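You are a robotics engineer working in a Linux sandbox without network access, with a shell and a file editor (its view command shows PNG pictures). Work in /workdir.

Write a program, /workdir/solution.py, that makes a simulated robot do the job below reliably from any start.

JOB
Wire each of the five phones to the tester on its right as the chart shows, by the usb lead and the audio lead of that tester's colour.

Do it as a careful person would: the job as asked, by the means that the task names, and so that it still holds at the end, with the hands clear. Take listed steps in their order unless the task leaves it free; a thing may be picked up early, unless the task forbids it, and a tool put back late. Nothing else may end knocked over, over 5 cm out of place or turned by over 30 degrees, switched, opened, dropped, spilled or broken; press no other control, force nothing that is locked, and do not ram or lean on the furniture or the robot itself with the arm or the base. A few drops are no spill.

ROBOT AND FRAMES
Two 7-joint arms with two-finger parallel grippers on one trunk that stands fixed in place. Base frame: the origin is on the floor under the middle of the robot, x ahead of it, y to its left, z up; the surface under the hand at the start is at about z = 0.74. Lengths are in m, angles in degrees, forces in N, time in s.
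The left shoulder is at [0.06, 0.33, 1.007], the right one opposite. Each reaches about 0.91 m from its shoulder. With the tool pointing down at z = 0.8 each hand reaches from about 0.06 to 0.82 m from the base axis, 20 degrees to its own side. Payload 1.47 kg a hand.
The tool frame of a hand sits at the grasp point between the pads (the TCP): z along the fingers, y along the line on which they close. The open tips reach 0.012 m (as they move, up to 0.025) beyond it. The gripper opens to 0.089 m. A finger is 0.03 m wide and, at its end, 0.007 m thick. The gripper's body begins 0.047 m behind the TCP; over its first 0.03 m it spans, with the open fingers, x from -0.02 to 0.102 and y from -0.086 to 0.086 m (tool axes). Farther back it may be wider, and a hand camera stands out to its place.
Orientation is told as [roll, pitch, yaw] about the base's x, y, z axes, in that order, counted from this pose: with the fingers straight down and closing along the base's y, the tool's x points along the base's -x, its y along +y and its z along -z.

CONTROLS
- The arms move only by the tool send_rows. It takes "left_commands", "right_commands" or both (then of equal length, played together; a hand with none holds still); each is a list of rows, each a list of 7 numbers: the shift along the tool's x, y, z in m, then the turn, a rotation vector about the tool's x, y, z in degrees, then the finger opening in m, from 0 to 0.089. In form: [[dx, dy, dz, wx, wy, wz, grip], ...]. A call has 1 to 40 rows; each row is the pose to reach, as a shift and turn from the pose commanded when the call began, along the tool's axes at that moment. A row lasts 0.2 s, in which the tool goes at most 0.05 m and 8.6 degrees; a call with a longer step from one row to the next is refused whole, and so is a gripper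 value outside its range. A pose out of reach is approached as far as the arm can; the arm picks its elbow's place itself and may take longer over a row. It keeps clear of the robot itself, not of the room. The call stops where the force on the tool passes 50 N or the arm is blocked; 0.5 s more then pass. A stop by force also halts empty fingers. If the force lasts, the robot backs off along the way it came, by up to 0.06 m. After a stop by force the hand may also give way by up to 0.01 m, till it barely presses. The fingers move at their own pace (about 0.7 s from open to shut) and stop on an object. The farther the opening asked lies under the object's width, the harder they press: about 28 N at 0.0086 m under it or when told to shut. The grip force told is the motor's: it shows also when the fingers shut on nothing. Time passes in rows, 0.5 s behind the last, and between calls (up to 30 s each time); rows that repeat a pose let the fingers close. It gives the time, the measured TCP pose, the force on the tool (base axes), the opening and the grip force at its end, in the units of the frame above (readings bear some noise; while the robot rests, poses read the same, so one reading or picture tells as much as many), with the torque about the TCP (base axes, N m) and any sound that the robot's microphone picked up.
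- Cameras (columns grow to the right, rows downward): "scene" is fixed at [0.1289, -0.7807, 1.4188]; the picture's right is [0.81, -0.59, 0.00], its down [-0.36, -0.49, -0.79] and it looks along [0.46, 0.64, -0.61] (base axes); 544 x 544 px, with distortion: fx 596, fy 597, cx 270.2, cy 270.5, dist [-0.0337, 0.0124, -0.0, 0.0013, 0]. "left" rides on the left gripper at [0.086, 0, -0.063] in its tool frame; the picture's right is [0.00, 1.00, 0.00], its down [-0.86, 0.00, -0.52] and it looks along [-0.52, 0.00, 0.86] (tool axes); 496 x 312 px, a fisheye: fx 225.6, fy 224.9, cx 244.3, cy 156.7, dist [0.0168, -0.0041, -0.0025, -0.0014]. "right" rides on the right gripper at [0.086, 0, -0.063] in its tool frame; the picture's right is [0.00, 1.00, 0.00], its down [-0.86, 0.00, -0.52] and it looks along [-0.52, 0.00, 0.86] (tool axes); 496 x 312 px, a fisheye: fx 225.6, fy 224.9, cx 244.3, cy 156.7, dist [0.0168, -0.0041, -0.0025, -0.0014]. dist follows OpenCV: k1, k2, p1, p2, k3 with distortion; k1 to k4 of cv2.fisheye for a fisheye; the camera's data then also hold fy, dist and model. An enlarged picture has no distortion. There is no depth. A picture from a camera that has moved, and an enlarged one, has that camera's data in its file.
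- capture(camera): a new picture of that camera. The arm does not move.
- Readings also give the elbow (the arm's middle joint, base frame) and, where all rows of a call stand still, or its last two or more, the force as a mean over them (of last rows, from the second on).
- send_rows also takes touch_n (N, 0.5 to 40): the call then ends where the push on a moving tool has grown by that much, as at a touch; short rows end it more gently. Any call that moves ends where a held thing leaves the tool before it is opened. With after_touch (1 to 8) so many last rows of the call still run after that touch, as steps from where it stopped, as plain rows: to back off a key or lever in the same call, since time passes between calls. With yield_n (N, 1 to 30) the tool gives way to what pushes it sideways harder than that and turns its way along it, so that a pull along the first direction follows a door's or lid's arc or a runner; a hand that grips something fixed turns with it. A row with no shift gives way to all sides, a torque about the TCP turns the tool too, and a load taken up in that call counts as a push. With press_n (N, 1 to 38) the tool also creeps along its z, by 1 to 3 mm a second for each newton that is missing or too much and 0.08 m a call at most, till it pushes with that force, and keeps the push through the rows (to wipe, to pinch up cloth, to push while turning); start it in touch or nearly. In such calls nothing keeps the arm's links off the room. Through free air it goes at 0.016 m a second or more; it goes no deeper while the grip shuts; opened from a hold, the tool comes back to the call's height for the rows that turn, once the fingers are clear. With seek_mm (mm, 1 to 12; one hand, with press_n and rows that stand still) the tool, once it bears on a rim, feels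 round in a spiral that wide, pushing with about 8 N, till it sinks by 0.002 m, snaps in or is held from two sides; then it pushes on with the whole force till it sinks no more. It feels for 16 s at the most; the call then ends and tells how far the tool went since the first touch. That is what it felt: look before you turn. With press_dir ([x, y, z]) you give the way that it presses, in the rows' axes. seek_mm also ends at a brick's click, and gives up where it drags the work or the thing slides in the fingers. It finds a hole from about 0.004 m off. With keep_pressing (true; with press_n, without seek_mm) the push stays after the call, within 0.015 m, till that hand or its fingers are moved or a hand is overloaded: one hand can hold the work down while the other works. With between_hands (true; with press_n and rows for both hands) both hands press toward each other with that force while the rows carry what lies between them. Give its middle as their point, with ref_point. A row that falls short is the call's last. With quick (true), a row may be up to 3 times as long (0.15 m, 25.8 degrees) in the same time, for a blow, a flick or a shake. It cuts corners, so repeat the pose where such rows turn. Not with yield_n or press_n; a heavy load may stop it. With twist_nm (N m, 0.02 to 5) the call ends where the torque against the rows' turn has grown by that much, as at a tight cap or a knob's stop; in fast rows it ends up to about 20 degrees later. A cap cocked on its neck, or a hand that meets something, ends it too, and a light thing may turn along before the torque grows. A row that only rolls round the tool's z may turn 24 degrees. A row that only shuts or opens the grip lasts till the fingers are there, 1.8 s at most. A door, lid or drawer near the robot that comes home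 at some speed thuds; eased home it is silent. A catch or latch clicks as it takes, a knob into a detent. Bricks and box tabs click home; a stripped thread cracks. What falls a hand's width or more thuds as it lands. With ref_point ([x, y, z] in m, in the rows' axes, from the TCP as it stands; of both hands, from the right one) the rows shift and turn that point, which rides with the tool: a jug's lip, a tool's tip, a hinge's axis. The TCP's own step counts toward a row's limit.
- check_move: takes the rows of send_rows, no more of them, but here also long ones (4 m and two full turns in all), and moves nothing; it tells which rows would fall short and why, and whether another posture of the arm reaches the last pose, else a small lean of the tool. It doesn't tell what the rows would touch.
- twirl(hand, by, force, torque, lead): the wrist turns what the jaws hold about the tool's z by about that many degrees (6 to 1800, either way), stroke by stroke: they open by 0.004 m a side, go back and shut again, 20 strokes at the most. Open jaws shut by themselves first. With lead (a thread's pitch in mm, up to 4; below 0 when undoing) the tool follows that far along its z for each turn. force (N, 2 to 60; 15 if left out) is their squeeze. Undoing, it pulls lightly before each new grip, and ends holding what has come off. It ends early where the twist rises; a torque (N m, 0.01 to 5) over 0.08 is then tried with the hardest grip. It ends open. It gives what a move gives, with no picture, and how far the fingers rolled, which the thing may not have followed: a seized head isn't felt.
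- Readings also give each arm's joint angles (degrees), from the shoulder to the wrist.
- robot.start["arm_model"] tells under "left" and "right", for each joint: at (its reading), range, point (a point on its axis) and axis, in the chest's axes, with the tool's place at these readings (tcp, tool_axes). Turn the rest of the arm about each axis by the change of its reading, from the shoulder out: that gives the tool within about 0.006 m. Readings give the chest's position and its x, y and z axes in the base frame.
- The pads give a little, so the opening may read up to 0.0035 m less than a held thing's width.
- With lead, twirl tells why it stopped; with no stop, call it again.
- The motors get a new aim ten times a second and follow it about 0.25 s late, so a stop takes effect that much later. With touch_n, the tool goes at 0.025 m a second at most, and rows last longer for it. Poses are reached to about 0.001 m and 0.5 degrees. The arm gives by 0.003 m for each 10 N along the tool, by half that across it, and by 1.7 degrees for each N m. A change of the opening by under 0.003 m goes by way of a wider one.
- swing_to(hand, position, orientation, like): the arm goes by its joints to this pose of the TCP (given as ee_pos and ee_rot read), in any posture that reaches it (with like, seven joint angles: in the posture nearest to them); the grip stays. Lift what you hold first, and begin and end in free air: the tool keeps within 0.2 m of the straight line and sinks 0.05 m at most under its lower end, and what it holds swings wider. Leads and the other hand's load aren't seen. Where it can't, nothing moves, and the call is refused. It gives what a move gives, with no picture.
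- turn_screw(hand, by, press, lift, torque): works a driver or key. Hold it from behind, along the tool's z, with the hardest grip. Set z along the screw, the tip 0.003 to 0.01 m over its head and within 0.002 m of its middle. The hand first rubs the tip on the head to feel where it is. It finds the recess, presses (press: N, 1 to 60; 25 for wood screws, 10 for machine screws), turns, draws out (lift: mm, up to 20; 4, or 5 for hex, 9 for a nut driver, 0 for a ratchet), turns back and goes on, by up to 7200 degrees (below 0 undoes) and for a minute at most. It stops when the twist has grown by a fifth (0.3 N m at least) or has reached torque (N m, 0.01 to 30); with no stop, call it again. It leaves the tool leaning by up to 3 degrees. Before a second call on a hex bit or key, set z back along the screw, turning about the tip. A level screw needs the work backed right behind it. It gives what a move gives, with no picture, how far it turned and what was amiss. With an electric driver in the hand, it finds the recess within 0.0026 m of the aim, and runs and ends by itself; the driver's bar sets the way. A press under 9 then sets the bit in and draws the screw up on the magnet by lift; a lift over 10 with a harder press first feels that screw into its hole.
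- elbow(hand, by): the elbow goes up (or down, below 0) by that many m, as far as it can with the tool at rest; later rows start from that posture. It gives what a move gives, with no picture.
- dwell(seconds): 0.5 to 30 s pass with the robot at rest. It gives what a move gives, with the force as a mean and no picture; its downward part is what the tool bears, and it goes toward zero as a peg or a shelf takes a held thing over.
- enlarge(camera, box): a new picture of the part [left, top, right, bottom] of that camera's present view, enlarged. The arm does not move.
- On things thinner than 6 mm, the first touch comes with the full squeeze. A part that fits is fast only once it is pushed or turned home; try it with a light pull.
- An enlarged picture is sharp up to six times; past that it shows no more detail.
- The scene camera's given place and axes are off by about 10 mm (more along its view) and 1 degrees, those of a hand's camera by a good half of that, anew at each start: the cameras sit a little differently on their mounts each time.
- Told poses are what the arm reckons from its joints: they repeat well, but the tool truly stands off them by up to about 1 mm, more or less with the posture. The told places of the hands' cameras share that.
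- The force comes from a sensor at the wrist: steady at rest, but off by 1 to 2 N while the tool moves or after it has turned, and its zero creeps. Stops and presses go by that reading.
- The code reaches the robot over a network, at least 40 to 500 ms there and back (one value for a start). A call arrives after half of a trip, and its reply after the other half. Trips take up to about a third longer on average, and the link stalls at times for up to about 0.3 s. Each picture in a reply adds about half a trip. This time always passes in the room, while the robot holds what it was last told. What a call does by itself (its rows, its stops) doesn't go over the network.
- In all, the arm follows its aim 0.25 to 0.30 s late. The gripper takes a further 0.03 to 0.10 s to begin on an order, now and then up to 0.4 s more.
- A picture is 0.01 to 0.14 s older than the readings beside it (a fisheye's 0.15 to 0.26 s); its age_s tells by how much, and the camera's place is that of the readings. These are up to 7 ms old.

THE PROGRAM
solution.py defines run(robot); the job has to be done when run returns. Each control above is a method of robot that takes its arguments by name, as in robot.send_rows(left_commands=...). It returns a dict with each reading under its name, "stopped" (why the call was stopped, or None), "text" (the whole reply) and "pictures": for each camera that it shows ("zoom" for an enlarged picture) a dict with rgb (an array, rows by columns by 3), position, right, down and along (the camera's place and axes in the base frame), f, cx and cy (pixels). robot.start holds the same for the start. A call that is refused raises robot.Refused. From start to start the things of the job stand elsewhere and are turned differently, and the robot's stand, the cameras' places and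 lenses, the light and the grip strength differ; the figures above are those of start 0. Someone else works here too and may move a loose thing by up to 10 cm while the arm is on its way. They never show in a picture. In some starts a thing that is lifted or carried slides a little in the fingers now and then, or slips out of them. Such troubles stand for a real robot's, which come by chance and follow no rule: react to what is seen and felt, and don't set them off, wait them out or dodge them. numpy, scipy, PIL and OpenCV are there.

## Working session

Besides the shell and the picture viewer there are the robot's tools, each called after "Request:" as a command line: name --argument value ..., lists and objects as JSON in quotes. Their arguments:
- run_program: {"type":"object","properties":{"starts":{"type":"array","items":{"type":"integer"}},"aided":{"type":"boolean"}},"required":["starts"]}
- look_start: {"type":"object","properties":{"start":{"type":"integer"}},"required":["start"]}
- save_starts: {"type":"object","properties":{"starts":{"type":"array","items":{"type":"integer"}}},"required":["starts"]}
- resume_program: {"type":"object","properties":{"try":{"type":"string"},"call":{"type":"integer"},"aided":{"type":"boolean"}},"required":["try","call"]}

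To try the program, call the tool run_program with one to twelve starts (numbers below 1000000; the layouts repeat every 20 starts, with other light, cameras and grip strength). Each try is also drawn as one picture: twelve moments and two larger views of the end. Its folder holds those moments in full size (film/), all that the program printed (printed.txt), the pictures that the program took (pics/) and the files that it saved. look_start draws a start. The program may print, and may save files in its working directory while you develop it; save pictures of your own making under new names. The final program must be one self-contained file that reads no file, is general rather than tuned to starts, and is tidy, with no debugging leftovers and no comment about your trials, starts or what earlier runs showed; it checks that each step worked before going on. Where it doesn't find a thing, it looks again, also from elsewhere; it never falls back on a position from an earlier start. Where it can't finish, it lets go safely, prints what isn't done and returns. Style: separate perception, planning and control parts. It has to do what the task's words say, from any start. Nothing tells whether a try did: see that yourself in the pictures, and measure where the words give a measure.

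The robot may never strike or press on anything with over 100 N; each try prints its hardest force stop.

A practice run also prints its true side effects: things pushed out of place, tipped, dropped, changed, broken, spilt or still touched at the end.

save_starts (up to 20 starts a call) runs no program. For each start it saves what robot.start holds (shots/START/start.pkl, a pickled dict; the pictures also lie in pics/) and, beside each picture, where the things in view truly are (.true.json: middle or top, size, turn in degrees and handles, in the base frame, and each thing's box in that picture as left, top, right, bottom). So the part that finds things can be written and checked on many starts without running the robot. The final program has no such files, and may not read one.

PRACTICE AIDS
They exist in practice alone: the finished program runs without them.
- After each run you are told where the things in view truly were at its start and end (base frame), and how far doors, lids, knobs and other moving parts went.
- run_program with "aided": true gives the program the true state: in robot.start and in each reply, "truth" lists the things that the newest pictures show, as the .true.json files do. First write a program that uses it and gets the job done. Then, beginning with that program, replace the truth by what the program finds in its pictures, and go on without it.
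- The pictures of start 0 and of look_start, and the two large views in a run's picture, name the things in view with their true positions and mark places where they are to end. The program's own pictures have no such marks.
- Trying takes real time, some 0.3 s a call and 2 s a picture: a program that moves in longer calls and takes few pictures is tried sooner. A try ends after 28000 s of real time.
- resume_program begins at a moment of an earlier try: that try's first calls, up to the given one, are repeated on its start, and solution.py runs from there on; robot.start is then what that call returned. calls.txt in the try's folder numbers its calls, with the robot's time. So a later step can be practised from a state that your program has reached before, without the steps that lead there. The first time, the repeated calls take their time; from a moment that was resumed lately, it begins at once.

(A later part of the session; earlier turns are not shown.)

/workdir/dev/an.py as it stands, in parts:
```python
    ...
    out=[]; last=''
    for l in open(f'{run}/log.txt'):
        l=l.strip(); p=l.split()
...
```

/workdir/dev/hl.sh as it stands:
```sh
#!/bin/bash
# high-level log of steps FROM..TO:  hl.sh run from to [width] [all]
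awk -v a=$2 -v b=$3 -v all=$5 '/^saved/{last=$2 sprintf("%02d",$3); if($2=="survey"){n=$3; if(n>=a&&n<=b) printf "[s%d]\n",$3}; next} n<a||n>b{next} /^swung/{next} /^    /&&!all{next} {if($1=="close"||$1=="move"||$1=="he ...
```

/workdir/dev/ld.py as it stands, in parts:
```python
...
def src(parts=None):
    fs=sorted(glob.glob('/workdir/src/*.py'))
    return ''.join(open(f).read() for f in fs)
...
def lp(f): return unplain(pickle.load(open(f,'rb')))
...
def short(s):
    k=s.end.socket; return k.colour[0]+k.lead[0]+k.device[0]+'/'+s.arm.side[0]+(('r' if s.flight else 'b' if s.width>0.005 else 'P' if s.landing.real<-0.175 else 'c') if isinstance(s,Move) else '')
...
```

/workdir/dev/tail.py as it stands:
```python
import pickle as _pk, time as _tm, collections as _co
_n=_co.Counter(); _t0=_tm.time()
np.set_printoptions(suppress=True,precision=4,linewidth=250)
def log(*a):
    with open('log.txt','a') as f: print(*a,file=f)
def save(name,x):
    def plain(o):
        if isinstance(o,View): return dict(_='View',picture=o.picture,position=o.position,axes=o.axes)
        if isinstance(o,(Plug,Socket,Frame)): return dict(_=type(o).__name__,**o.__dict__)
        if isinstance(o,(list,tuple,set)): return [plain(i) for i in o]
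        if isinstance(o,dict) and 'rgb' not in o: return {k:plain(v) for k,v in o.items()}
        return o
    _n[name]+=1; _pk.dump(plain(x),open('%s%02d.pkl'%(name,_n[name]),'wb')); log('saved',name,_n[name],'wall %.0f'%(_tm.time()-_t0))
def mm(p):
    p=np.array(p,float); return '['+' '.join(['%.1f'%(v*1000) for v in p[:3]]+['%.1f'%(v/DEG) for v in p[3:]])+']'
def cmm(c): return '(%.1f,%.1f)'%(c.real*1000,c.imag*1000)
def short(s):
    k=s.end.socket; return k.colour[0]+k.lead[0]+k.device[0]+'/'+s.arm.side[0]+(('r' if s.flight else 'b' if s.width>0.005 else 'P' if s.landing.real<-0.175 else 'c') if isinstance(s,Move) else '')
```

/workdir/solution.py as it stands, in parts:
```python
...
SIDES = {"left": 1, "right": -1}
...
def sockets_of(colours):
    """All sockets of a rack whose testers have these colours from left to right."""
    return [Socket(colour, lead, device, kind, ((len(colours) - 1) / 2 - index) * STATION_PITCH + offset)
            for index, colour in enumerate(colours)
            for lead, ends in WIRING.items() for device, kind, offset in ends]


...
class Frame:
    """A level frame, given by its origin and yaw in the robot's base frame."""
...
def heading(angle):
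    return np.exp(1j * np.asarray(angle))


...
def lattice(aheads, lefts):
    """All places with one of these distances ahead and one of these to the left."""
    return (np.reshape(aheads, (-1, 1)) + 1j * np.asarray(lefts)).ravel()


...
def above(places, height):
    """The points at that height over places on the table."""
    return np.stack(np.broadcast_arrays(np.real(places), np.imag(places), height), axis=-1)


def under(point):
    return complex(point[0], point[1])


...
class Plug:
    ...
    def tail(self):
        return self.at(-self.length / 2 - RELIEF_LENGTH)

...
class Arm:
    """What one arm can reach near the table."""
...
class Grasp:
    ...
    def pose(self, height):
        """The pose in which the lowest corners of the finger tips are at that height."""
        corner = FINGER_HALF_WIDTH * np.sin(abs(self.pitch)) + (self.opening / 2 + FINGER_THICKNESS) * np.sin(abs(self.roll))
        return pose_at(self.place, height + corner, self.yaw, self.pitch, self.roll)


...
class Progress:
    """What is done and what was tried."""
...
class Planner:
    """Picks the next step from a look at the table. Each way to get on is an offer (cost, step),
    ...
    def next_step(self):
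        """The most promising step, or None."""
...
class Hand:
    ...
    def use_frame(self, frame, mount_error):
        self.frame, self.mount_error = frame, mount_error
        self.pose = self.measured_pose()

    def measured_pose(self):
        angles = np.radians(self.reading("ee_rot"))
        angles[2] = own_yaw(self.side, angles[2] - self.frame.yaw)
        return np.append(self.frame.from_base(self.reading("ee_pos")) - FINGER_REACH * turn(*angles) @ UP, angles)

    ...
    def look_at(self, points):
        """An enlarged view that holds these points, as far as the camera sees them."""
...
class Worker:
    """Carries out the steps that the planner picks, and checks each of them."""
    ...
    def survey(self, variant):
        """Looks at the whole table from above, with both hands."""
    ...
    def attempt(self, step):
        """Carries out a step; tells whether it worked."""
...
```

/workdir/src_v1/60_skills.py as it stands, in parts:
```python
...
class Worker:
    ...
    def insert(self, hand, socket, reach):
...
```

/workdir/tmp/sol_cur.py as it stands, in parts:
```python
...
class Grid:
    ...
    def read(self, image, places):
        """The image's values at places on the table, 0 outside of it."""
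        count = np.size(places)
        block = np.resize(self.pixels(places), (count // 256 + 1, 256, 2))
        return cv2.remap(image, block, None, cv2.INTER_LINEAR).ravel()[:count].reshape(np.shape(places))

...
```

View /workdir/tmp/a.png

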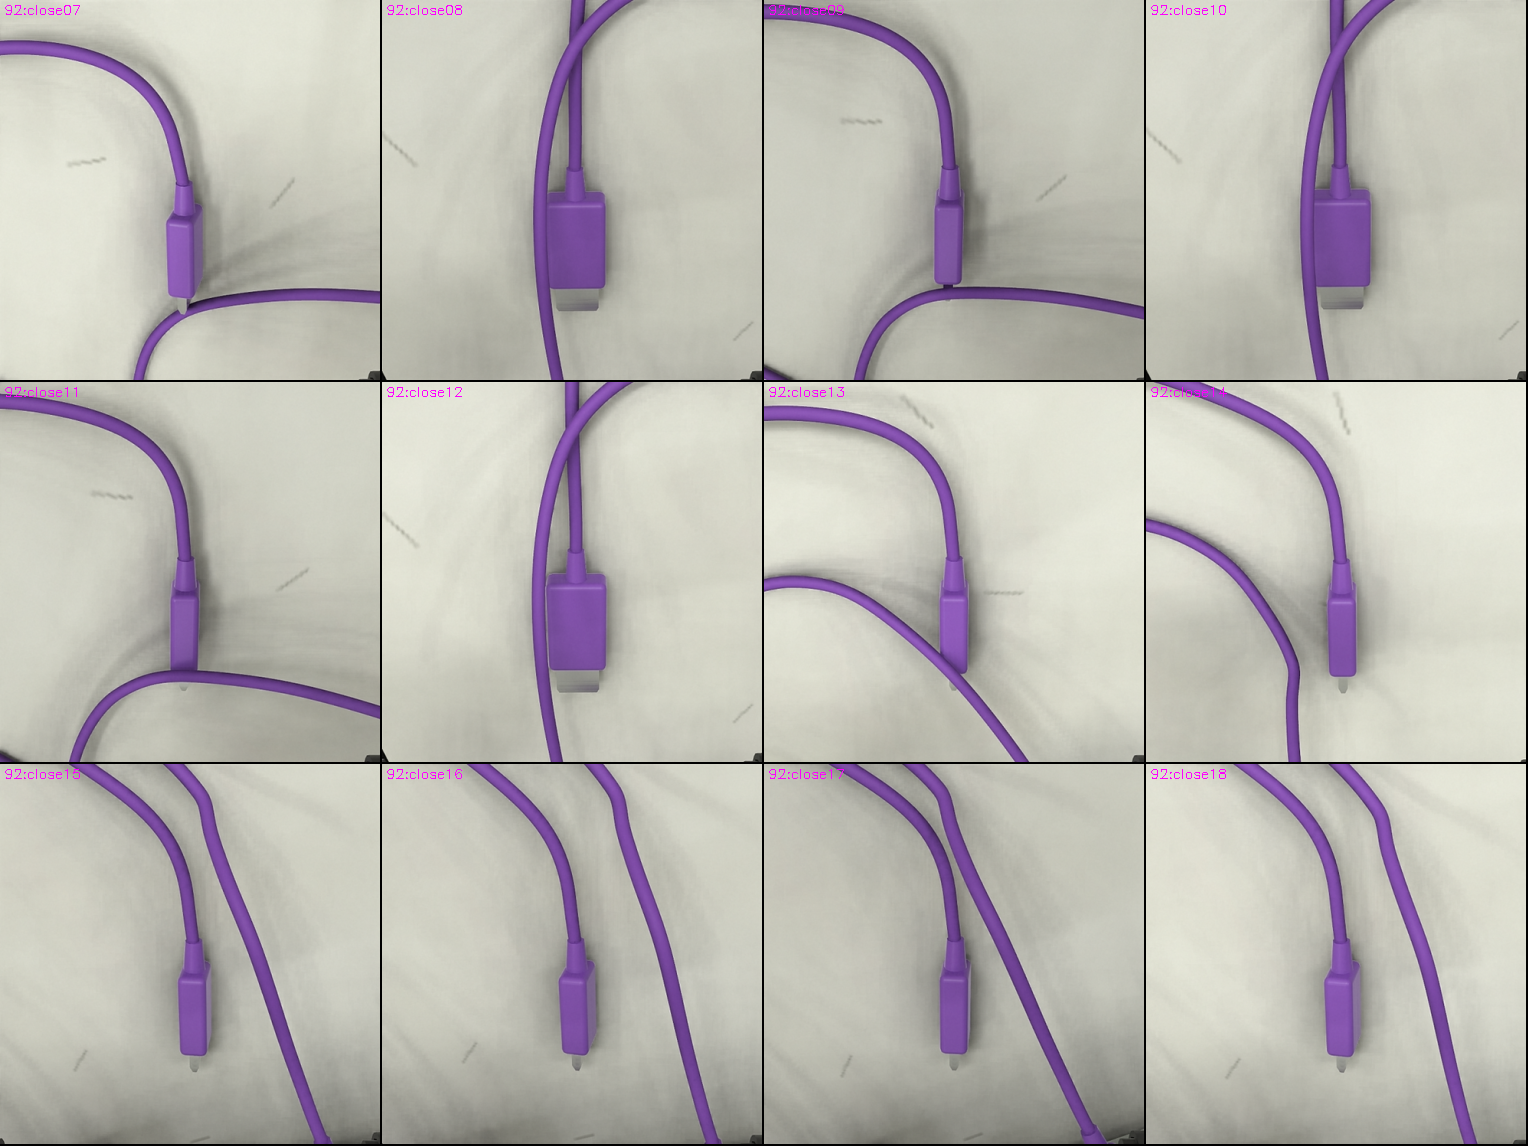

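```bash
cd /workdir; cat dev/ld.py | head -40; cat > dev/cases.py <<'E'
# usage: cases.py 'GLOB' 'regex on step text' [first [count]] : close pictures of the matching steps
import sys,glob,re; sys.path.insert(0,'dev')
from ld import *
pat=re.compile(sys.argv[2],re.S); first=int(sys.argv[3]) if len(sys.argv)>3 else 0; count=int(sys.argv[4]) if len(sys.argv)>4 else 20
size=300; cols=5; ims=[]; k=-1
for run in sorted(glob.glob('runs/'+sys.argv[1])):
    txt=open(run+'/log.txt').read()
    for part in re.split(r'(?=^saved survey)',txt,flags=re.M)[1:]:
        if not pat.search(part): continue
        m=re.search(r'saved close (\d+)',part)
        if not m: continue
        k+=1
        if not first<=k<first+count: continue
        s=int(part.split()[2]); v=lp(f'{run}/close{int(m[1]):02d}.pkl')[0]
        head=re.search(r'^(close|move) (\S+)',part,re.M); g=re.search(r'^grasp.*',part,re.M)
        after=part[m.end():]
        moves=[re.sub(r' \[[-\d ]+\] e\d.\d\d',' ',l)[4:] for l in after.split('\n') if l.startswith('    ')]
        brief=[]
        for l in moves[:7]:
            q=re.search(r'\[(\S+) (\S+) (\S+) .*?\] err \[(\S+) (\S+) (\S+) .*? F \[(.*?)\] w (\S+)(.*)',l)
            brief.append('z%.1f w%.0f%s'%(float(q[3])+float(q[6]),float(q[8]),'*' if q[9].strip() else ''))
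        print(run[14:],'s%d'%s,head[2] if head else '',g[0][6:] if g else '','|',', '.join(brief))
        im=v.rgb; f=size/max(im.shape[:2]); im=cv2.resize(im,None,fx=f,fy=f,interpolation=cv2.INTER_AREA)
        im=np.pad(im,((0,size+2-im.shape[0]),(0,size+2-im.shape[1]),(0,0)))
        cv2.putText(im,'%s s%d %s %s'%(run[14:],s,head[2] if head else '',g[0].split('PART')[1] if g and 'PART' in g[0] else ''),(4,14),0,0.5,(255,0,255),1); ims.append(im)
print('total',k+1)
while len(ims)%cols: ims.append(ims[0]*0)
cv2.imwrite('tmp/a.png',np.vstack([np.hstack(ims[i:i+cols]) for i in range(0,len(ims),cols)])[:,:,::-1])
E
python3 dev/cases.py '019_*' 'did not get down' 0 25
```

```text
import glob,json,cv2,numpy as np,sys,types
def src(parts=None):
    fs=sorted(glob.glob('/workdir/src/*.py'))
    return ''.join(open(f).read() for f in fs)
m=types.ModuleType('sol'); sys.modules['sol']=m; open('/workdir/tmp/sol_cur.py','w').write(src()); exec(compile(src(),'/workdir/tmp/sol_cur.py','exec'),m.__dict__)
globals().update({k:v for k,v in m.__dict__.items() if not k.startswith('__')})
def load(f):
    d=json.load(open(f[:-4]+'.json')); d={k:(np.array(v) if isinstance(v,list) else v) for k,v in d.items()}
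    d['rgb']=cv2.imread(f)[:,:,::-1].copy(); return d
np.set_printoptions(suppress=True,precision=4,linewidth=200)
def truth(st,cam='left'):
    out={}
    for cam in('left','right','scene'):
        for x in json.load(open(f'shots/{st}/pics/000_{cam}.true.json'))['things']: out[(x['name'],tuple(x['centre']))]=x
    return list(out.values())
import pickle
def unplain(o):
    if isinstance(o,dict) and '_' in o:
        d=dict(o); t=d.pop('_')
        if t=='View':
            v=View.__new__(View); v.__dict__.update(d); v.rgb=d['picture']['rgb']; return v
        return m.__dict__[t](**d)
    if isinstance(o,list): return [unplain(i) for i in o]
    if isinstance(o,dict) and 'rgb' not in o: return {k:unplain(v) for k,v in o.items()}
    return o
def lp(f): return unplain(pickle.load(open(f,'rb')))
def mm(p):
    p=np.array(p,float); return '['+' '.join(['%.1f'%(v*1000) for v in p[:3]]+['%.1f'%(v/DEG) for v in p[3:]])+']'
def cmm(c): return '(%.1f,%.1f)'%(c.real*1000,c.imag*1000)
m.log=print; m.save=lambda *a:None; m.mm=mm; m.cmm=cmm
def short(s):
    k=s.end.socket; return k.colour[0]+k.lead[0]+k.device[0]+'/'+s.arm.side[0]+(('r' if s.flight else 'b' if s.width>0.005 else 'P' if s.landing.real<-0.175 else 'c') if isinstance(s,Move) else '')
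m.short=short
82 s13 yat/l open 18.8 0.003 [-9.  0.] PART 14 | z49.3 w0, z9.7 w0, z10.0 w0, z10.0 w19, z6.2 w19*, z75.1 w19, z280.3 w89
83 s42 bup/lb  | z8.4 w22, z4.8 w22*, z75.3 w22, z279.0 w89, z280.4 w89
87 s8 pat/r open 15.5 None [-20.   0.] PART 3 | z49.6 w0, z9.9 w0, z9.9 w0, z9.9 w15, z5.4 w15*, z75.0 w15, z280.3 w89
87 s20 gup/r open 21.3 None [30.  0.]  | z8.5 w21, z8.5 w21*, z74.7 w21, z280.1 w89, z279.5 w89
87 s21 gup/l open 21.5 None [30.  0.]  | z8.2 w21, z7.6 w21*, z74.8 w21, z279.1 w89, z279.6 w89
87 s22 gup/r open 21.3 None [32.  0.]  | z8.4 w22, z8.3 w22*, z75.6 w22, z280.0 w89, z279.9 w89
88 s12 rup/l open 21.2 0.003 [11.  0.] PART 18 | z49.5 w0, z9.3 w0, z9.5 w0, z9.7 w21, z6.5 w21*, z75.6 w21, z279.6 w89
89 s25 gap/l open 18.5 0.003 [9. 0.] PART -7 | z50.4 w0, z10.4 w0, z10.8 w0, z10.7 w19, z5.4 w19*, z74.8 w19, z281.3 w89
91 s27 yat/l open 19.6 0.003 [-22.   0.] PART 4 | z50.3 w0, z10.4 w0, z10.5 w0, z10.5 w20, z9.5 w20*, z74.0 w20, z279.8 w89
91 s28 yat/r open 19.0 0.003 [-60.   0.] PART -18 | z50.8 w0, z11.0 w0, z10.5 w0, z10.6 w19, z9.1 w19*, z74.5 w19, z279.8 w89
91 s29 yat/r open 19.0 0.003 [-60.   0.] PART -2 | z50.2 w0, z10.5 w0, z10.4 w0, z10.5 w19, z6.7 w19*, z74.8 w19, z279.9 w89
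91 s30 yat/r open 17.3 0.003 [-62.   0.] PART -18 | z50.8 w0, z10.9 w0, z11.0 w0, z11.1 w17, z7.6 w17*, z75.5 w17, z280.2 w89
91 s38 yut/r open 25.5 0.003 [-3.  0.] PART 0 | z49.3 w0, z9.6 w0, z9.8 w0, z9.9 w25, z7.8 w25*, z74.7 w25, z280.1 w89
91 s39 yut/l open 25.4 0.003 [-11.   0.] PART -10 | z49.9 w0, z10.0 w0, z10.1 w0, z10.1 w25, z7.4 w25*, z75.0 w25, z279.9 w89
91 s40 yut/r open 25.3 0.003 [-8.  0.] PART -10 | z50.3 w0, z9.8 w0, z10.4 w0, z10.8 w25, z7.6 w25*, z75.4 w25, z280.4 w89
91 s41 yut/l open 27.4 None [1. 0.] PART -10 | z49.5 w0, z10.0 w0, z10.3 w0, z9.6 w27, z7.2 w27*, z74.6 w27, z280.1 w89
92 s7 pup/r open 18.5 None [-83.   0.] PART -18 | z50.1 w0, z9.7 w0, z11.0 w0*, z11.2 w19, z9.4 w19*, z74.9 w19, z280.2 w89
92 s9 pup/r open 24.8 None [-73.   0.] PART -18 | z49.1 w0, z9.9 w0, z10.8 w0*, z11.0 w25, z8.6 w25*, z75.1 w25, z280.0 w89
92 s11 pup/r open 21.2 None [-67.   0.] PART -18 | z49.8 w0, z10.2 w0, z10.4 w0*, z10.9 w21, z10.0 w21*, z74.5 w21, z280.1 w89
92 s44 bup/r open 21.4 0.003 [9. 0.] PART 0 | z49.7 w0, z10.2 w0, z10.2 w0, z10.3 w21, z5.9 w21*, z75.1 w21, z280.0 w89
92 s45 bup/r open 21.3 0.003 [15.  0.] PART -5 | z50.2 w0, z9.6 w0, z10.0 w0, z10.0 w21, z5.7 w21*, z75.2 w21, z280.0 w89
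96 s38 yut/l open 25.3 None [-11.   0.] PART -15 | z50.1 w0, z10.7 w0, z10.6 w0, z10.6 w25, z6.7 w25*, z74.8 w25, z279.4 w89
97 s11 bap/r open 18.5 0.003 [15.  0.] PART -8 | z50.1 w0, z10.4 w0, z10.4 w0, z10.5 w19, z5.2 w19*, z75.5 w19, z279.4 w89
99 s22 yut/l open 25.1 0.003 [-18.   0.] PART 9 | z50.0 w0, z9.6 w0, z9.9 w0, z9.8 w25, z5.6 w25*, z74.1 w25, z280.1 w89
total 24
```

View /workdir/tmp/a.png

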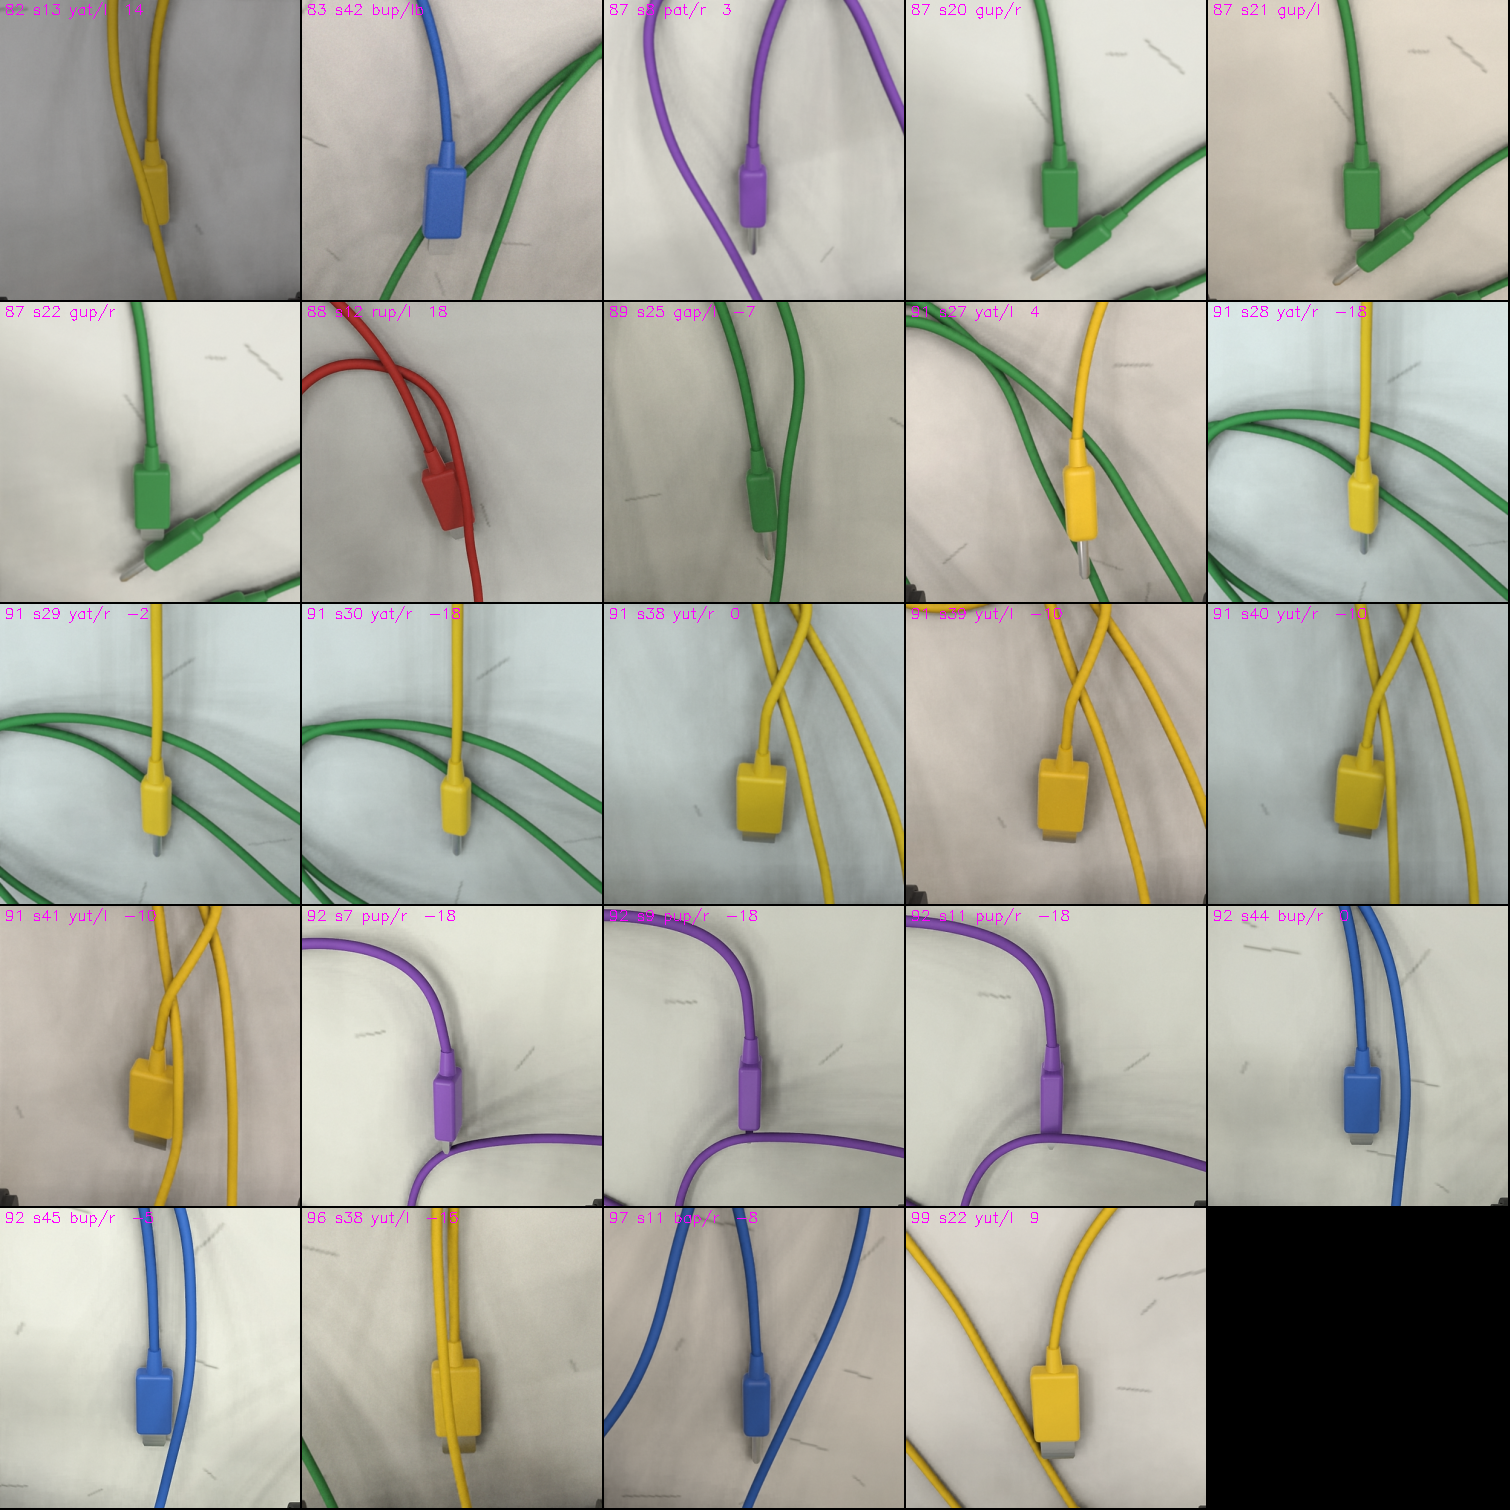

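```bash
cd /workdir; python3 dev/cases.py '019_*' 'did not get just' 0 25
```

```text
82 s26 pup/rc  | z8.0 w10, z-0.7 w10*, z-0.8 w5, z74.9 w10, z280.2 w88, z279.7 w89
83 s16 yup/l open 21.5 0.003 [83.  0.] PART 2 | z50.5 w0, z11.1 w0, z11.4 w0, z11.4 w22, z4.2 w22, z5.7 w1, z75.6 w6
83 s17 yup/l open 21.5 0.003 [86.  0.] PART 2 | z49.8 w0, z9.9 w0, z10.4 w0, z10.4 w22, z3.7 w22, z5.0 w2, z75.3 w6
83 s18 yup/lc  | z7.5 w12, z-2.1 w12*, z-2.1 w5, z74.9 w10, z279.5 w88, z280.4 w89
83 s20 yup/l open 21.3 0.003 [32.  0.] PART -6 | z50.1 w0, z9.5 w0, z9.5 w0, z9.4 w21, z2.8 w21, z4.4 w0, z7.8 w4*
83 s43 bup/lc  | z7.6 w11, z4.2 w11*, z4.8 w0*, z74.4 w4, z279.5 w89, z280.1 w89
87 s36 rup/l open 21.5 0.003 [10.  0.] PART 0 | z50.0 w0, z10.3 w0, z10.2 w0, z10.2 w22, z3.2 w22, z4.4 w0, z13.3 w5*
88 s14 gup/rr  | z7.4 w20, z2.1 w20*, z2.0 w0, z74.4 w4, z279.5 w89, z279.2 w89
89 s6 pap/rr  | z8.1 w20, z1.8 w20*, z1.8 w0, z75.0 w4, z279.9 w89, z280.2 w89
89 s27 rup/lr  | z7.8 w16, z1.3 w17*, z1.3 w0, z74.4 w4, z278.8 w89, z280.1 w89
91 s1 yup/lr  | z11.0 w20, z2.2 w20*, z2.2 w0, z74.8 w4, z280.2 w89, z279.9 w89
91 s20 gap/lr  | z8.2 w16, z2.0 w16*, z2.2 w0, z75.0 w4, z279.9 w88, z280.4 w89
91 s43 yut/lb  | z9.0 w23, z3.1 w23, z6.0 w2, z75.3 w6, z186.8 w89, z280.6 w89, z280.3 w89
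91 s53 rap/lb  | z8.1 w18, z-0.9 w18*, z-0.9 w12, z74.6 w16, z279.4 w88, z280.0 w89
92 s40 rup/l open 21.4 0.003 [36.  0.] PART -7 | z50.1 w0, z10.3 w0, z10.8 w0, z10.9 w21, z3.6 w21, z5.0 w0, z11.5 w5*
93 s19 pat/r open 19.2 0.003 [26.  0.] PART -15 | z49.8 w0, z10.0 w0, z10.1 w0, z9.9 w19, z2.8 w19, z3.0 w2, z74.9 w7
96 s34 yat/r open 18.8 0.003 [-73.   0.] PART -18 | z49.6 w0, z9.6 w0, z9.3 w0, z9.4 w19, z3.0 w19, z3.0 w0, z74.3 w4
99 s32 gup/r open 21.7 0.003 [45. -2.] PART -18 | z50.8 w0, z10.7 w0, z11.3 w0, z11.3 w22, z4.2 w22, z6.3 w0*, z75.1 w4
total 18
```

View /workdir/tmp/a.png

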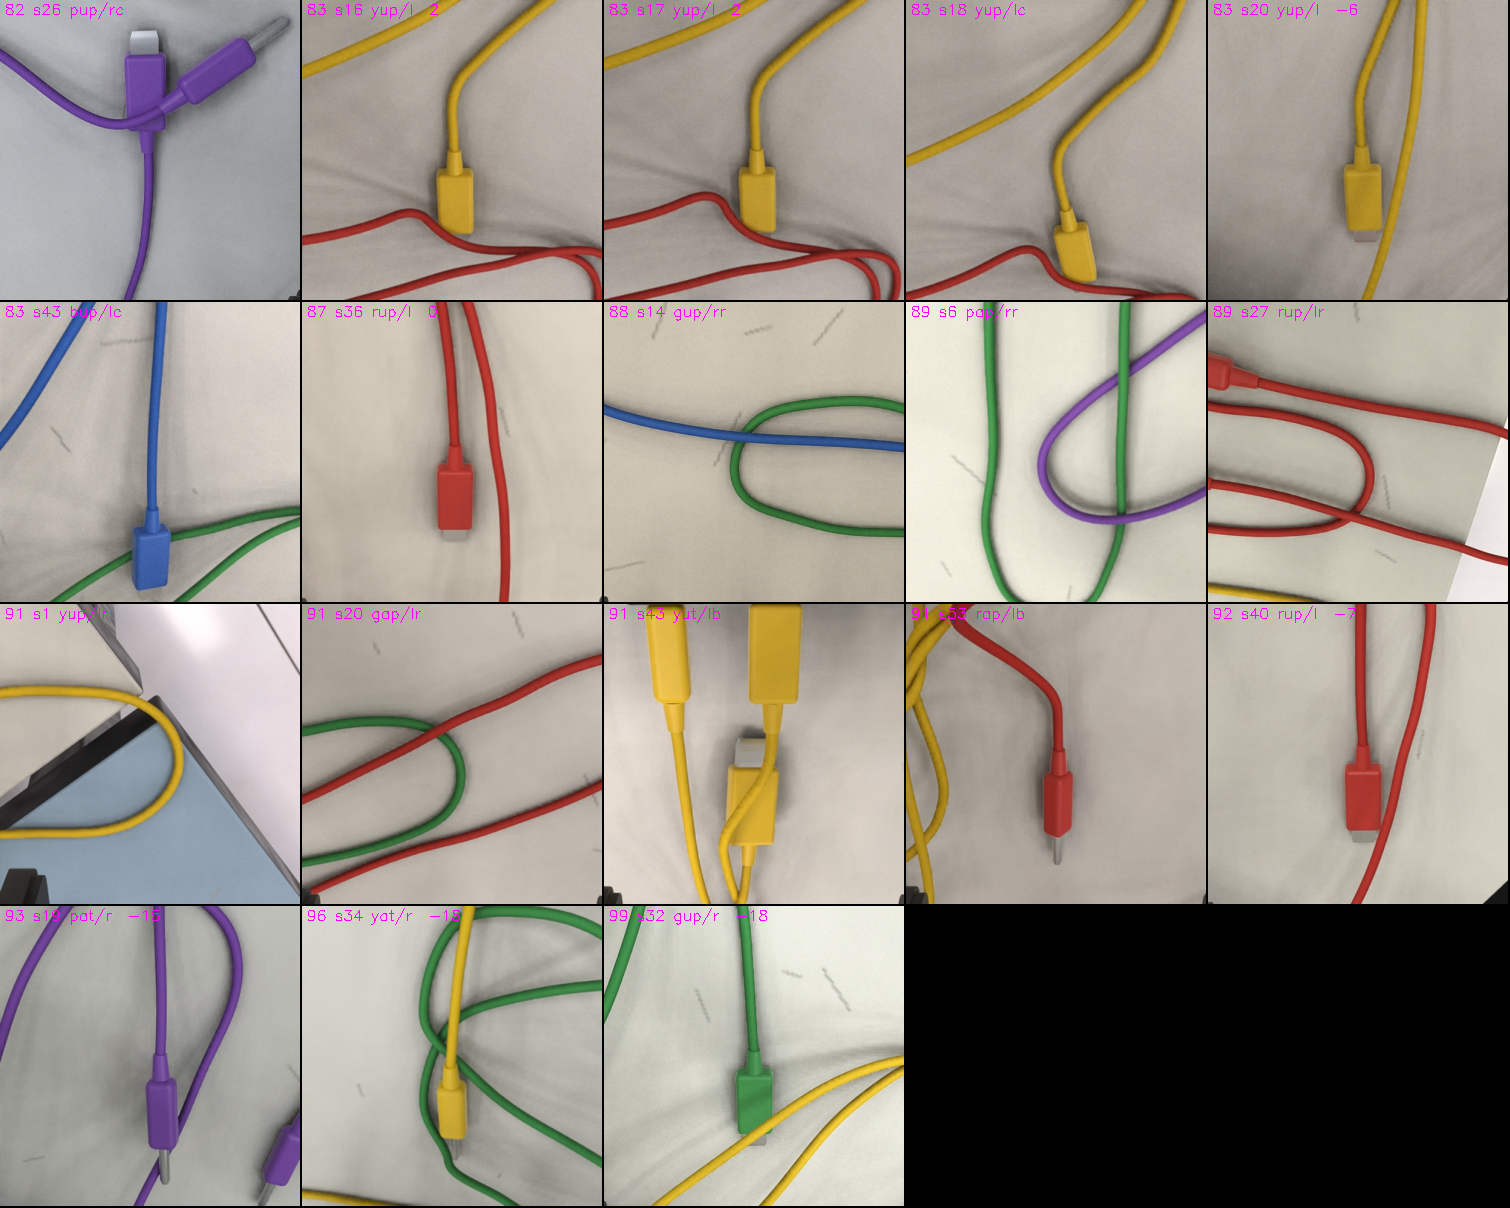

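```bash
cd /workdir; f(){ dev/hl.sh 019_start$1 $2 $2 330 1 | grep -v '^offers\|^leads' | sed 's/\[ *-\?[0-9]\+ \+-\?[0-9]\+ \+-\?[0-9]\+ \+-\?[0-9]\+ \+-\?[0-9]\+ \+-\?[0-9]\+ \+-\?[0-9]\+\] e[0-9.]*//' | sed -n "4,13p"; }; f 87 36; echo; f 92 40; echo; f 92 44; echo; f 87 8; grep -h -i "stopped by force\|force passed\|over 50\|limit" runs/019_start91/log.txt | head -5 | cut -c1-300
```

```text
grasp open 21.5 0.003 [10.  0.] PART 0
    l 1189.3 5 [-94.7 350.5 50.0 0.0 0.0 10.3] err [0.5 -0.3 0.0 -0.1 -0.1 0.2] F [ 0.6  0.7 -0.9] w 0.0    
    l 1191.5 8 [-94.7 350.5 10.1 0.0 0.0 10.3] err [0.4 0.0 0.2 -0.1 -0.1 0.2] F [-0.3  0.   0.2] w 0.0    
    l 1192.3 1 [-94.7 350.5 10.1 0.0 0.0 10.3] err [0.9 0.3 0.1 -0.1 -0.1 0.2] F [ 0.2 -0.1  0.2] w 0.0    
    l 1193.6 2 [-94.7 350.5 10.1 0.0 0.0 10.3] err [0.9 0.3 0.1 -0.1 -0.1 0.2] F [ 0.2 -0.2  0.3] w 21.9    
    l 1195.0 4 [-94.7 350.5 3.0 0.0 0.0 10.3] err [0.7 0.5 0.2 -0.1 -0.1 0.2] F [ 0.1 -0.4  0.2] w 21.9    
    l 1196.7 2 [-94.7 350.5 3.0 0.0 0.0 10.3] err [1.4 0.6 1.4 -0.1 -0.1 0.2] F [0.1 0.3 2.5] w 0.0    
SETBACK rup/l the fingers did not get just the plug
    l 1197.9 6 [-94.7 350.5 75.0 0.0 0.0 10.3] err [1.4 1.9 -61.7 -0.1 -0.4 0.3] F [0.6 0.5 1.7] w 4.9  stopped in row 4 (left hand): the held thing left the tool; the commanded pose is now the measured one  
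    l 1200.8 11 [-140.0 240.0 280.0 0.0 15.0 0.0] err [-0.5 -0.9 -1.0 -0.1 0.2 -0.2] F [-0.1  0.   0. ] w 4.9    

grasp open 21.4 0.003 [36.  0.] PART -7
    l 1349.9 5 [-93.3 349.4 50.0 0.0 0.0 35.6] err [1.0 0.1 0.1 0.2 -0.2 -0.2] F [-0.7 -0.4  0.1] w 0.0    
    l 1352.3 8 [-93.3 349.4 10.1 0.0 0.0 35.6] err [0.3 -0.5 0.2 0.2 -0.2 -0.2] F [0.1 0.  0.1] w 0.0    
    l 1353.4 2 [-97.4 355.1 10.1 0.0 0.0 35.6] err [1.0 -0.3 0.7 0.2 -0.2 -0.2] F [ 0.  -0.1  0.1] w 0.0    
    l 1354.9 2 [-97.4 355.1 10.1 0.0 0.0 35.6] err [1.1 -0.4 0.8 0.2 -0.2 -0.2] F [ 0.1 -0.2 -0.1] w 20.9    
    l 1356.5 4 [-97.4 355.1 3.0 0.0 0.0 35.6] err [1.0 -0.6 0.6 0.2 -0.2 -0.2] F [ 0.  -0.2  0.2] w 20.9    
    l 1358.0 2 [-97.4 355.1 3.0 0.0 0.0 35.6] err [0.7 -0.7 2.0 0.0 0.0 -0.2] F [ 0.2 -0.5  2.9] w 0.0    
SETBACK rup/l the fingers did not get just the plug
    l 1359.4 6 [-97.4 355.1 75.0 0.0 0.0 35.6] err [0.9 0.6 -63.5 -0.1 -0.3 -0.2] F [ 0.1 -0.5  1.1] w 4.9  stopped in row 4 (left hand): the held thing left the tool; the commanded pose is now the measured one  
    l 1362.3 11 [-140.0 240.0 280.0 0.0 15.0 0.0] err [0.7 0.4 -1.7 -0.1 0.4 0.1] F [ 0.5  0.7 -0.3] w 4.9    

close44 close bup/r was (-88.5,-116.9) 9 [('(-88.6,-116.4)', 9, '23.6x12.4 m0.11')]
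grasp open 21.4 0.003 [9. 0.] PART 0
    r 1484.0 5 [-94.7 -117.3 50.0 0.0 0.0 8.6] err [0.1 0.1 -0.3 0.0 0.1 0.3] F [ 0.1  0.3 -0.3] w 0.0    
    r 1486.4 8 [-94.7 -117.3 10.1 0.0 0.0 8.6] err [0.3 -0.2 0.1 0.0 0.1 0.3] F [-0.1 -0.2 -0.2] w 0.0    
    r 1487.3 1 [-94.7 -117.3 10.1 0.0 0.0 8.6] err [0.1 0.0 0.1 0.0 0.1 0.3] F [0.1 0.  0. ] w 0.0    
    r 1488.7 2 [-94.7 -117.3 10.1 0.0 0.0 8.6] err [0.2 -0.1 0.2 -0.1 0.1 -0.2] F [-0.1  0.1  0.1] w 20.9    
    r 1490.4 4 [-94.7 -117.3 3.0 0.0 0.0 8.6] err [0.5 0.0 2.9 0.0 0.1 -0.3] F [-0.1 -0.1  0.6] w 20.9  stopped in row 4 (right hand): the force on the tool changed by as much as was asked; the commanded pose now l  
SETBACK bup/r the fingers did not get down to the table
    r 1491.8 3 [-94.2 -117.3 75.0 0.0 0.1 8.3] err [0.0 -0.5 0.1 0.0 -0.1 0.1] F [ 0.  -0.3  0.2] w 20.9    
    l 1494.3 9 [-140.0 240.0 280.0 0.0 15.0 0.0] err [-0.1 -0.5 -0.0 0.0 -0.1 0.0] F [0.2 0.1 0. ] w 88.7    

grasp open 15.5 None [-20.   0.] PART 3
    r 299.1 5 [-99.3 -330.1 50.0 0.0 0.0 -19.8] err [-0.4 0.9 -0.4 0.1 0.2 -0.3] F [-1.  -1.3  0.2] w 0.0    
    r 301.3 8 [-99.3 -330.1 10.1 0.0 0.0 -19.8] err [0.3 0.7 -0.2 0.1 0.3 0.2] F [ 0.   0.1 -0.1] w 0.0    
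    r 302.2 1 [-100.4 -332.9 10.1 0.0 0.0 -19.8] err [0.2 0.4 -0.2 0.1 0.2 0.2] F [0.2 0.2 0. ] w 0.0    
    r 303.6 2 [-100.4 -332.9 10.1 0.0 0.0 -19.8] err [0.2 0.4 -0.2 0.1 0.2 0.2] F [ 0.2  0.3 -0.1] w 14.9    
    r 305.3 8 [-100.4 -332.9 -4.0 0.0 0.0 -19.8] err [0.3 0.1 9.4 0.1 0.2 0.1] F [-0.1  0.  -0.2] w 14.9  stopped in row 5 (right hand): the force on the tool changed by as much as was asked; the commanded pose now l  
SETBACK pat/r the fingers did not get down to the table
    r 306.5 3 [-100.0 -332.8 75.0 0.1 0.2 -19.8] err [-0.8 0.7 0.0 0.0 -0.1 0.1] F [0.1 0.2 0. ] w 14.9    
    l 309.0 9 [-140.0 240.0 280.0 0.0 15.0 0.0] err [0.1 -0.1 0.3 0.0 0.1 0.2] F [0.3 0.1 0.4] w 88.8    
    r 309.0 9 [-140.0 -240.0 280.0 0.0 15.0 0.0] err [-0.3 0.7 -0.4 0.1 0.0 -0.1] F [ 0.  -0.8  0.2] w 88.8    
    l 1310.5 30 [-278.0 -108.0 12.0 0.0 0.0 90.0] err [113.9 3.3 139.2 5.9 2.1 10.3] F [ 0.3 -0.2 -1.2] w 2.3 [  4  42  65  92 -33  70  -5] e1.21 stopped in row 25 (right hand): the force on the tool passed its limit at 53 N (the readings are from after th  
```

```bash
cd /workdir; cat dev/main11.py | head -60; ls runs/019_start92 | grep -v pkl | head; head -5 runs/019_start92/calls.txt; awk '$0 ~ /148[0-9]\./' runs/019_start92/calls.txt | head -12; wc -l runs/019_start92/calls.txt; for x in "92 44 46" "87 8 9" "87 36 37" "92 40 41" "99 22 23" "97 11 12"; do dev/hl.sh 019_start$x | grep ' close '; done
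```

```text
def run(robot):
    def st(r,t): print(t,np.round(r['right_ee_pos'],3),r['right_ee_rot'],np.round(r['right_joint angles']),np.round(r['right_elbow'],2),r['stopped'],[l for l in r['text'].split('\n') if not l.startswith(('left_','right_','time','chest'))])
    r=robot.start; st(r,'start')
    print(robot.check_move(right_commands=[[0,0,-0.02,0,0,0,0.08]])['text'][:400])
    print(robot.check_move(right_commands=[[-0.02,0,0,0,0,0,0.08]])['text'][:400])
    r=robot.send_rows(right_commands=[[-0.01*k,0,-0.005*k,0,0,0,0.08] for k in range(1,4)]); st(r,'ahead')
    r=robot.elbow(hand='right',by=0.05); st(r,'elbow')
    r=robot.send_rows(right_commands=[[-0.02*k,0,-0.02*k,0,0,0,0.08] for k in range(1,6)]); st(r,'up')
calls.txt
film
film.png
log.txt
pics
printed.txt
solution.py
1 3.6 s swing_to
2 7.7 s swing_to
3 9.7 s send_rows
4 9.9 s capture
5 10.3 s capture
703 1481.7 s send_rows
704 1481.9 s enlarge
705 1484.0 s send_rows
706 1486.4 s send_rows
707 1487.3 s send_rows
708 1488.7 s send_rows
872 runs/019_start92/calls.txt
close44 close bup/r was (-88.5,-116.9) 9 [('(-88.6,-116.4)', 9, '23.6x12.4 m0.11')]
close45 close bup/r was (-79.7,-109.0) 16 [('(-80.0,-108.6)', 15, '23.7x12.3 m0.15')]
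close46 close bup/r was (-70.0,-100.1) 19 [('(-70.0,-99.1)', 19, '23.8x12.4 m0.25')]
close08 close pat/r was (-91.3,-337.8) -20 [('(-90.8,-338.0)', -20, '22.5x9.3 m0.12')]
close09 close pat/r was (-89.1,-341.0) -19 [('(-88.4,-341.0)', -19, '22.7x9.3 m0.13')]
close36 close rup/l was (-88.7,351.7) 11 [('(-88.6,351.6)', 10, '23.6x12.5 m0.10')]
close37 close rup/l was (-85.6,352.6) 16 [('(-85.7,352.8)', 15, '23.6x12.5 m0.10')]
close40 close rup/l was (-92.4,358.2) 36 [('(-92.4,358.6)', 36, '23.8x12.4 m0.19')]
close41 close rup/l was (-88.8,358.5) 38 [('(-89.4,358.5)', 38, '23.7x12.5 m0.11')]
close22 close yut/l was (-125.1,45.4) -20 [('(-123.8,44.5)', -18, '27.5x16.1 m0.17')]
close23 close yut/l was (-118.3,51.7) -47 [('(-116.7,50.1)', -46, '27.5x16.1 m0.12')]
close11 close bap/r was (-77.9,-127.8) 15 [('(-78.4,-127.4)', 15, '22.4x9.3 m0.14')]
close12 close bap/l was (-70.3,-118.4) 20 [('(-70.8,-117.8)', 19, '22.1x9.3 m0.25')]
```

```bash
cd /workdir; cat > dev/mkres.py <<'E'
# usage: mkres.py RUN SURVEY body.py : builds solution.py that resumes at the survey; body defines trial(w, robot)
import sys,os,re; sys.path.insert(0,'dev')
from ld import *
run,n,body=sys.argv[1],int(sys.argv[2]),sys.argv[3]
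rack,shots,fitted=lp(sorted(glob.glob(f'runs/{run}/cal*.pkl'))[-1])
seated=lp(f'runs/{run}/survey{n:02d}.pkl')[1]
colours=eval(re.findall(r"^rack .*(\['.*\])\)",open(f'runs/{run}/log.txt').read(),re.M)[-1])
calls=[l.split() for l in open(f'runs/{run}/calls.txt')]; names=[c[3] for c in calls]
firsts=[i for i in range(1,len(names)-4) if names[i:i+4]==['enlarge']*4 and names[i-1]!='enlarge']
main=f'''
class _Proxy:
    def __init__(s,robot):
        s._r=robot; pics={{}}
        for side in SIDES: r=robot.capture(camera=side); pics[side]=r['pictures'][side]
        s.start={{**r,'pictures':pics}}
    def __getattr__(s,k): return getattr(s._r,k)
def run(robot):
    w=Worker(_Proxy(robot))
    fitted={{{', '.join(f"'{k}':(Frame(np.array({f.origin.tolist()}),{float(f.yaw)}),np.array({e.tolist()}))" for k,(f,e) in fitted.items())}}}
    sockets=sockets_of({colours})
    w.progress,w.arms=Progress(sockets),[Arm(side,fitted['left'][0]) for side in SIDES]
    w.progress.seated={{s for s in sockets if (s.colour,s.lead,s.device) in {[(s.colour,s.lead,s.device) for s in seated]}}}
    for h in w.hands: h.use_frame(*fitted[h.side])
    w.set_up=lambda:None
    trial(w,robot)
'''
open('solution.py','w').write(src()+open('dev/tail.py').read()+open(body).read()+main)
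print('resume',run,'call',calls[firsts[n-1]-1])
E
cat > dev/b_part.py <<'E'
def trial(w,robot):
    step=Planner(w.survey(0),w.progress,w.arms).next_step(); print(short(step))
    hand=w.body.hands[step.arm.side]
    def snap(tag):
        tips=hand.measured_pose()
        v=hand.look_at(above(under(tips)+lattice([-0.02,0.04],[-0.035,0.035])*heading(tips[5]),0.004))
        save('snap',(v,tips)); log('snap',tag)
    play=w.body.play
    def spy(paths,**o):
        r=play(paths,**o)
        if hand in paths and hand.pose[2]<0.06 and _n['snap']<8: snap('')
        return r
    w.body.play=spy
    w.attempt(step)
E
python3 dev/mkres.py 019_start97 11 dev/b_part.py
```

```text
resume 019_start97 call ['201', '450.4', 's', 'send_rows']
```

Request:
resume_program --try "019_start97" --call 201

```text
start 97: the program crashed; ended at 452 s after 2 calls; force stops 0; side effects: none; picture: runs/020_start97/film.png
truly, at the start (base frame, m): red charging lead middle [0.381, 0.21, 0.742]; red small usb plug middle [0.478, 0.184, 0.744], turned -117.0 degrees; red wide usb plug middle [0.458, 0.146, 0.744], turned -117.0 degrees; red audio lead middle [0.447, 0.216, 0.745]; red audio plug middle [0.549, 0.222, 0.744], turned -99.0 degrees; red audio plug middle [0.542, 0.18, 0.744], turned -99.0 degrees; yellow charging lead middle [0.393, 0.304, 0.742]; yellow small usb plug middle [0.484, 0.346, 0.744], turned -78.0 degrees; yellow wide usb plug middle [0.493, 0.304, 0.744], turned -78.0 degrees; yellow audio lead middle [0.416, -0.033, 0.742]; yellow audio plug middle [0.507, 0.016, 0.744], turned -73.0 degrees; yellow audio plug middle [0.519, -0.024, 0.744], turned -73.0 degrees; green charging lead middle [0.371, -0.154, 0.742]; green small usb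 plug middle [0.47, -0.144, 0.744], turned -96.0 degrees; green wide usb plug middle [0.465, -0.186, 0.744], turned -96.0 degrees; green audio lead middle [0.448, 0.106, 0.742]
truly, at the end (base frame, m): red charging lead middle [0.381, 0.21, 0.742]; red small usb plug middle [0.478, 0.184, 0.744], turned -117.0 degrees; red wide usb plug middle [0.458, 0.146, 0.744], turned -117.0 degrees; red audio lead middle [0.447, 0.216, 0.745]; red audio plug middle [0.549, 0.222, 0.744], turned -99.0 degrees; red audio plug middle [0.542, 0.18, 0.744], turned -99.0 degrees; yellow charging lead middle [0.393, 0.304, 0.742]; yellow small usb plug middle [0.484, 0.346, 0.744], turned -78.0 degrees; yellow wide usb plug middle [0.493, 0.304, 0.744], turned -78.0 degrees; yellow audio lead middle [0.416, -0.033, 0.742]; yellow audio plug middle [0.507, 0.016, 0.744], turned -73.0 degrees; yellow audio plug middle [0.519, -0.024, 0.744], turned -73.0 degrees; green charging lead middle [0.279, -0.143, 0.735]; green small usb plug middle [0.375, -0.127, 0.744], turned -94.0 degrees; green wide usb plug middle [0.377, -0.171, 0.744], turned -96.0 degrees; green audio lead middle [0.448, 0.106, 0.742]
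Traceback (most recent call last):
  File "solution.py", line 1908, in run
    w=Worker(_Proxy(robot))
  File "solution.py", line 1516, in __init__
    self.body = Body(robot)
                ~~~~^^^^^^^
  File "solution.py", line 1453, in __init__
    self.hands = {side: Hand(self, side) for side in SIDES}
                        ~~~~^^^^^^^^^^^^
  File "solution.py", line 1349, in __init__
    self.pose = self.measured_pose()
                ~~~~~~~~~~~~~~~~~~^^
  File "solution.py", line 1365, in measured_pose
    angles = np.radians(self.reading("ee_rot"))
                        ~~~~~~~~~~~~^^^^^^^^^^
  File "solution.py", line 1354, in reading
    return self.body.readings[f"{self.side}_{name}"]
           ~~~~~~~~~~~~~~~~~~^^^^^^^^^^^^^^^^^^^^^^^
KeyError: 'left_ee_rot'
```

```bash
cd /workdir; sed -i "s/s.start={{\*\*r,'pictures':pics}}/s.start={{**robot.start,'pictures':pics}}/" dev/mkres.py; python3 dev/mkres.py 019_start97 11 dev/b_part.py
```

```text
resume 019_start97 call ['201', '450.4', 's', 'send_rows']
```

Request:
resume_program --try "019_start97" --call 201

```text
start 97: the program ran to its end; ended at 508 s after 35 calls; force stops 0; side effects: none; picture: runs/021_start97/film.png
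truly, at the start (base frame, m): red charging lead middle [0.381, 0.21, 0.742]; red small usb plug middle [0.478, 0.184, 0.744], turned -117.0 degrees; red wide usb plug middle [0.458, 0.146, 0.744], turned -117.0 degrees; red audio lead middle [0.447, 0.216, 0.745]; red audio plug middle [0.549, 0.222, 0.744], turned -99.0 degrees; red audio plug middle [0.542, 0.18, 0.744], turned -99.0 degrees; yellow charging lead middle [0.393, 0.304, 0.742]; yellow small usb plug middle [0.484, 0.346, 0.744], turned -78.0 degrees; yellow wide usb plug middle [0.493, 0.304, 0.744], turned -78.0 degrees; yellow audio lead middle [0.416, -0.033, 0.742]; yellow audio plug middle [0.507, 0.016, 0.744], turned -73.0 degrees; yellow audio plug middle [0.519, -0.024, 0.744], turned -73.0 degrees; green charging lead middle [0.371, -0.154, 0.742]; green small usb plug middle [0.47, -0.144, 0.744], turned -96.0 degrees; green wide usb plug middle [0.465, -0.186, 0.744], turned -96.0 degrees; green audio lead middle [0.448, 0.106, 0.742]
truly, at the end (base frame, m): red charging lead middle [0.381, 0.21, 0.742]; red small usb plug middle [0.478, 0.184, 0.744], turned -117.0 degrees; red wide usb plug middle [0.458, 0.146, 0.744], turned -117.0 degrees; red audio lead middle [0.447, 0.216, 0.745]; red audio plug middle [0.549, 0.222, 0.744], turned -99.0 degrees; red audio plug middle [0.542, 0.18, 0.744], turned -99.0 degrees; yellow charging lead middle [0.393, 0.304, 0.742]; yellow small usb plug middle [0.484, 0.346, 0.744], turned -78.0 degrees; yellow wide usb plug middle [0.493, 0.304, 0.744], turned -78.0 degrees; yellow audio lead middle [0.416, -0.033, 0.742]; yellow audio plug middle [0.507, 0.016, 0.744], turned -73.0 degrees; yellow audio plug middle [0.519, -0.024, 0.744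], turned -73.0 degrees; green charging lead middle [0.279, -0.143, 0.735]; green small usb plug middle [0.375, -0.127, 0.744], turned -94.0 degrees; green wide usb plug middle [0.377, -0.171, 0.744], turned -96.0 degrees; green audio lead middle [0.448, 0.106, 0.742]
bap/r
```

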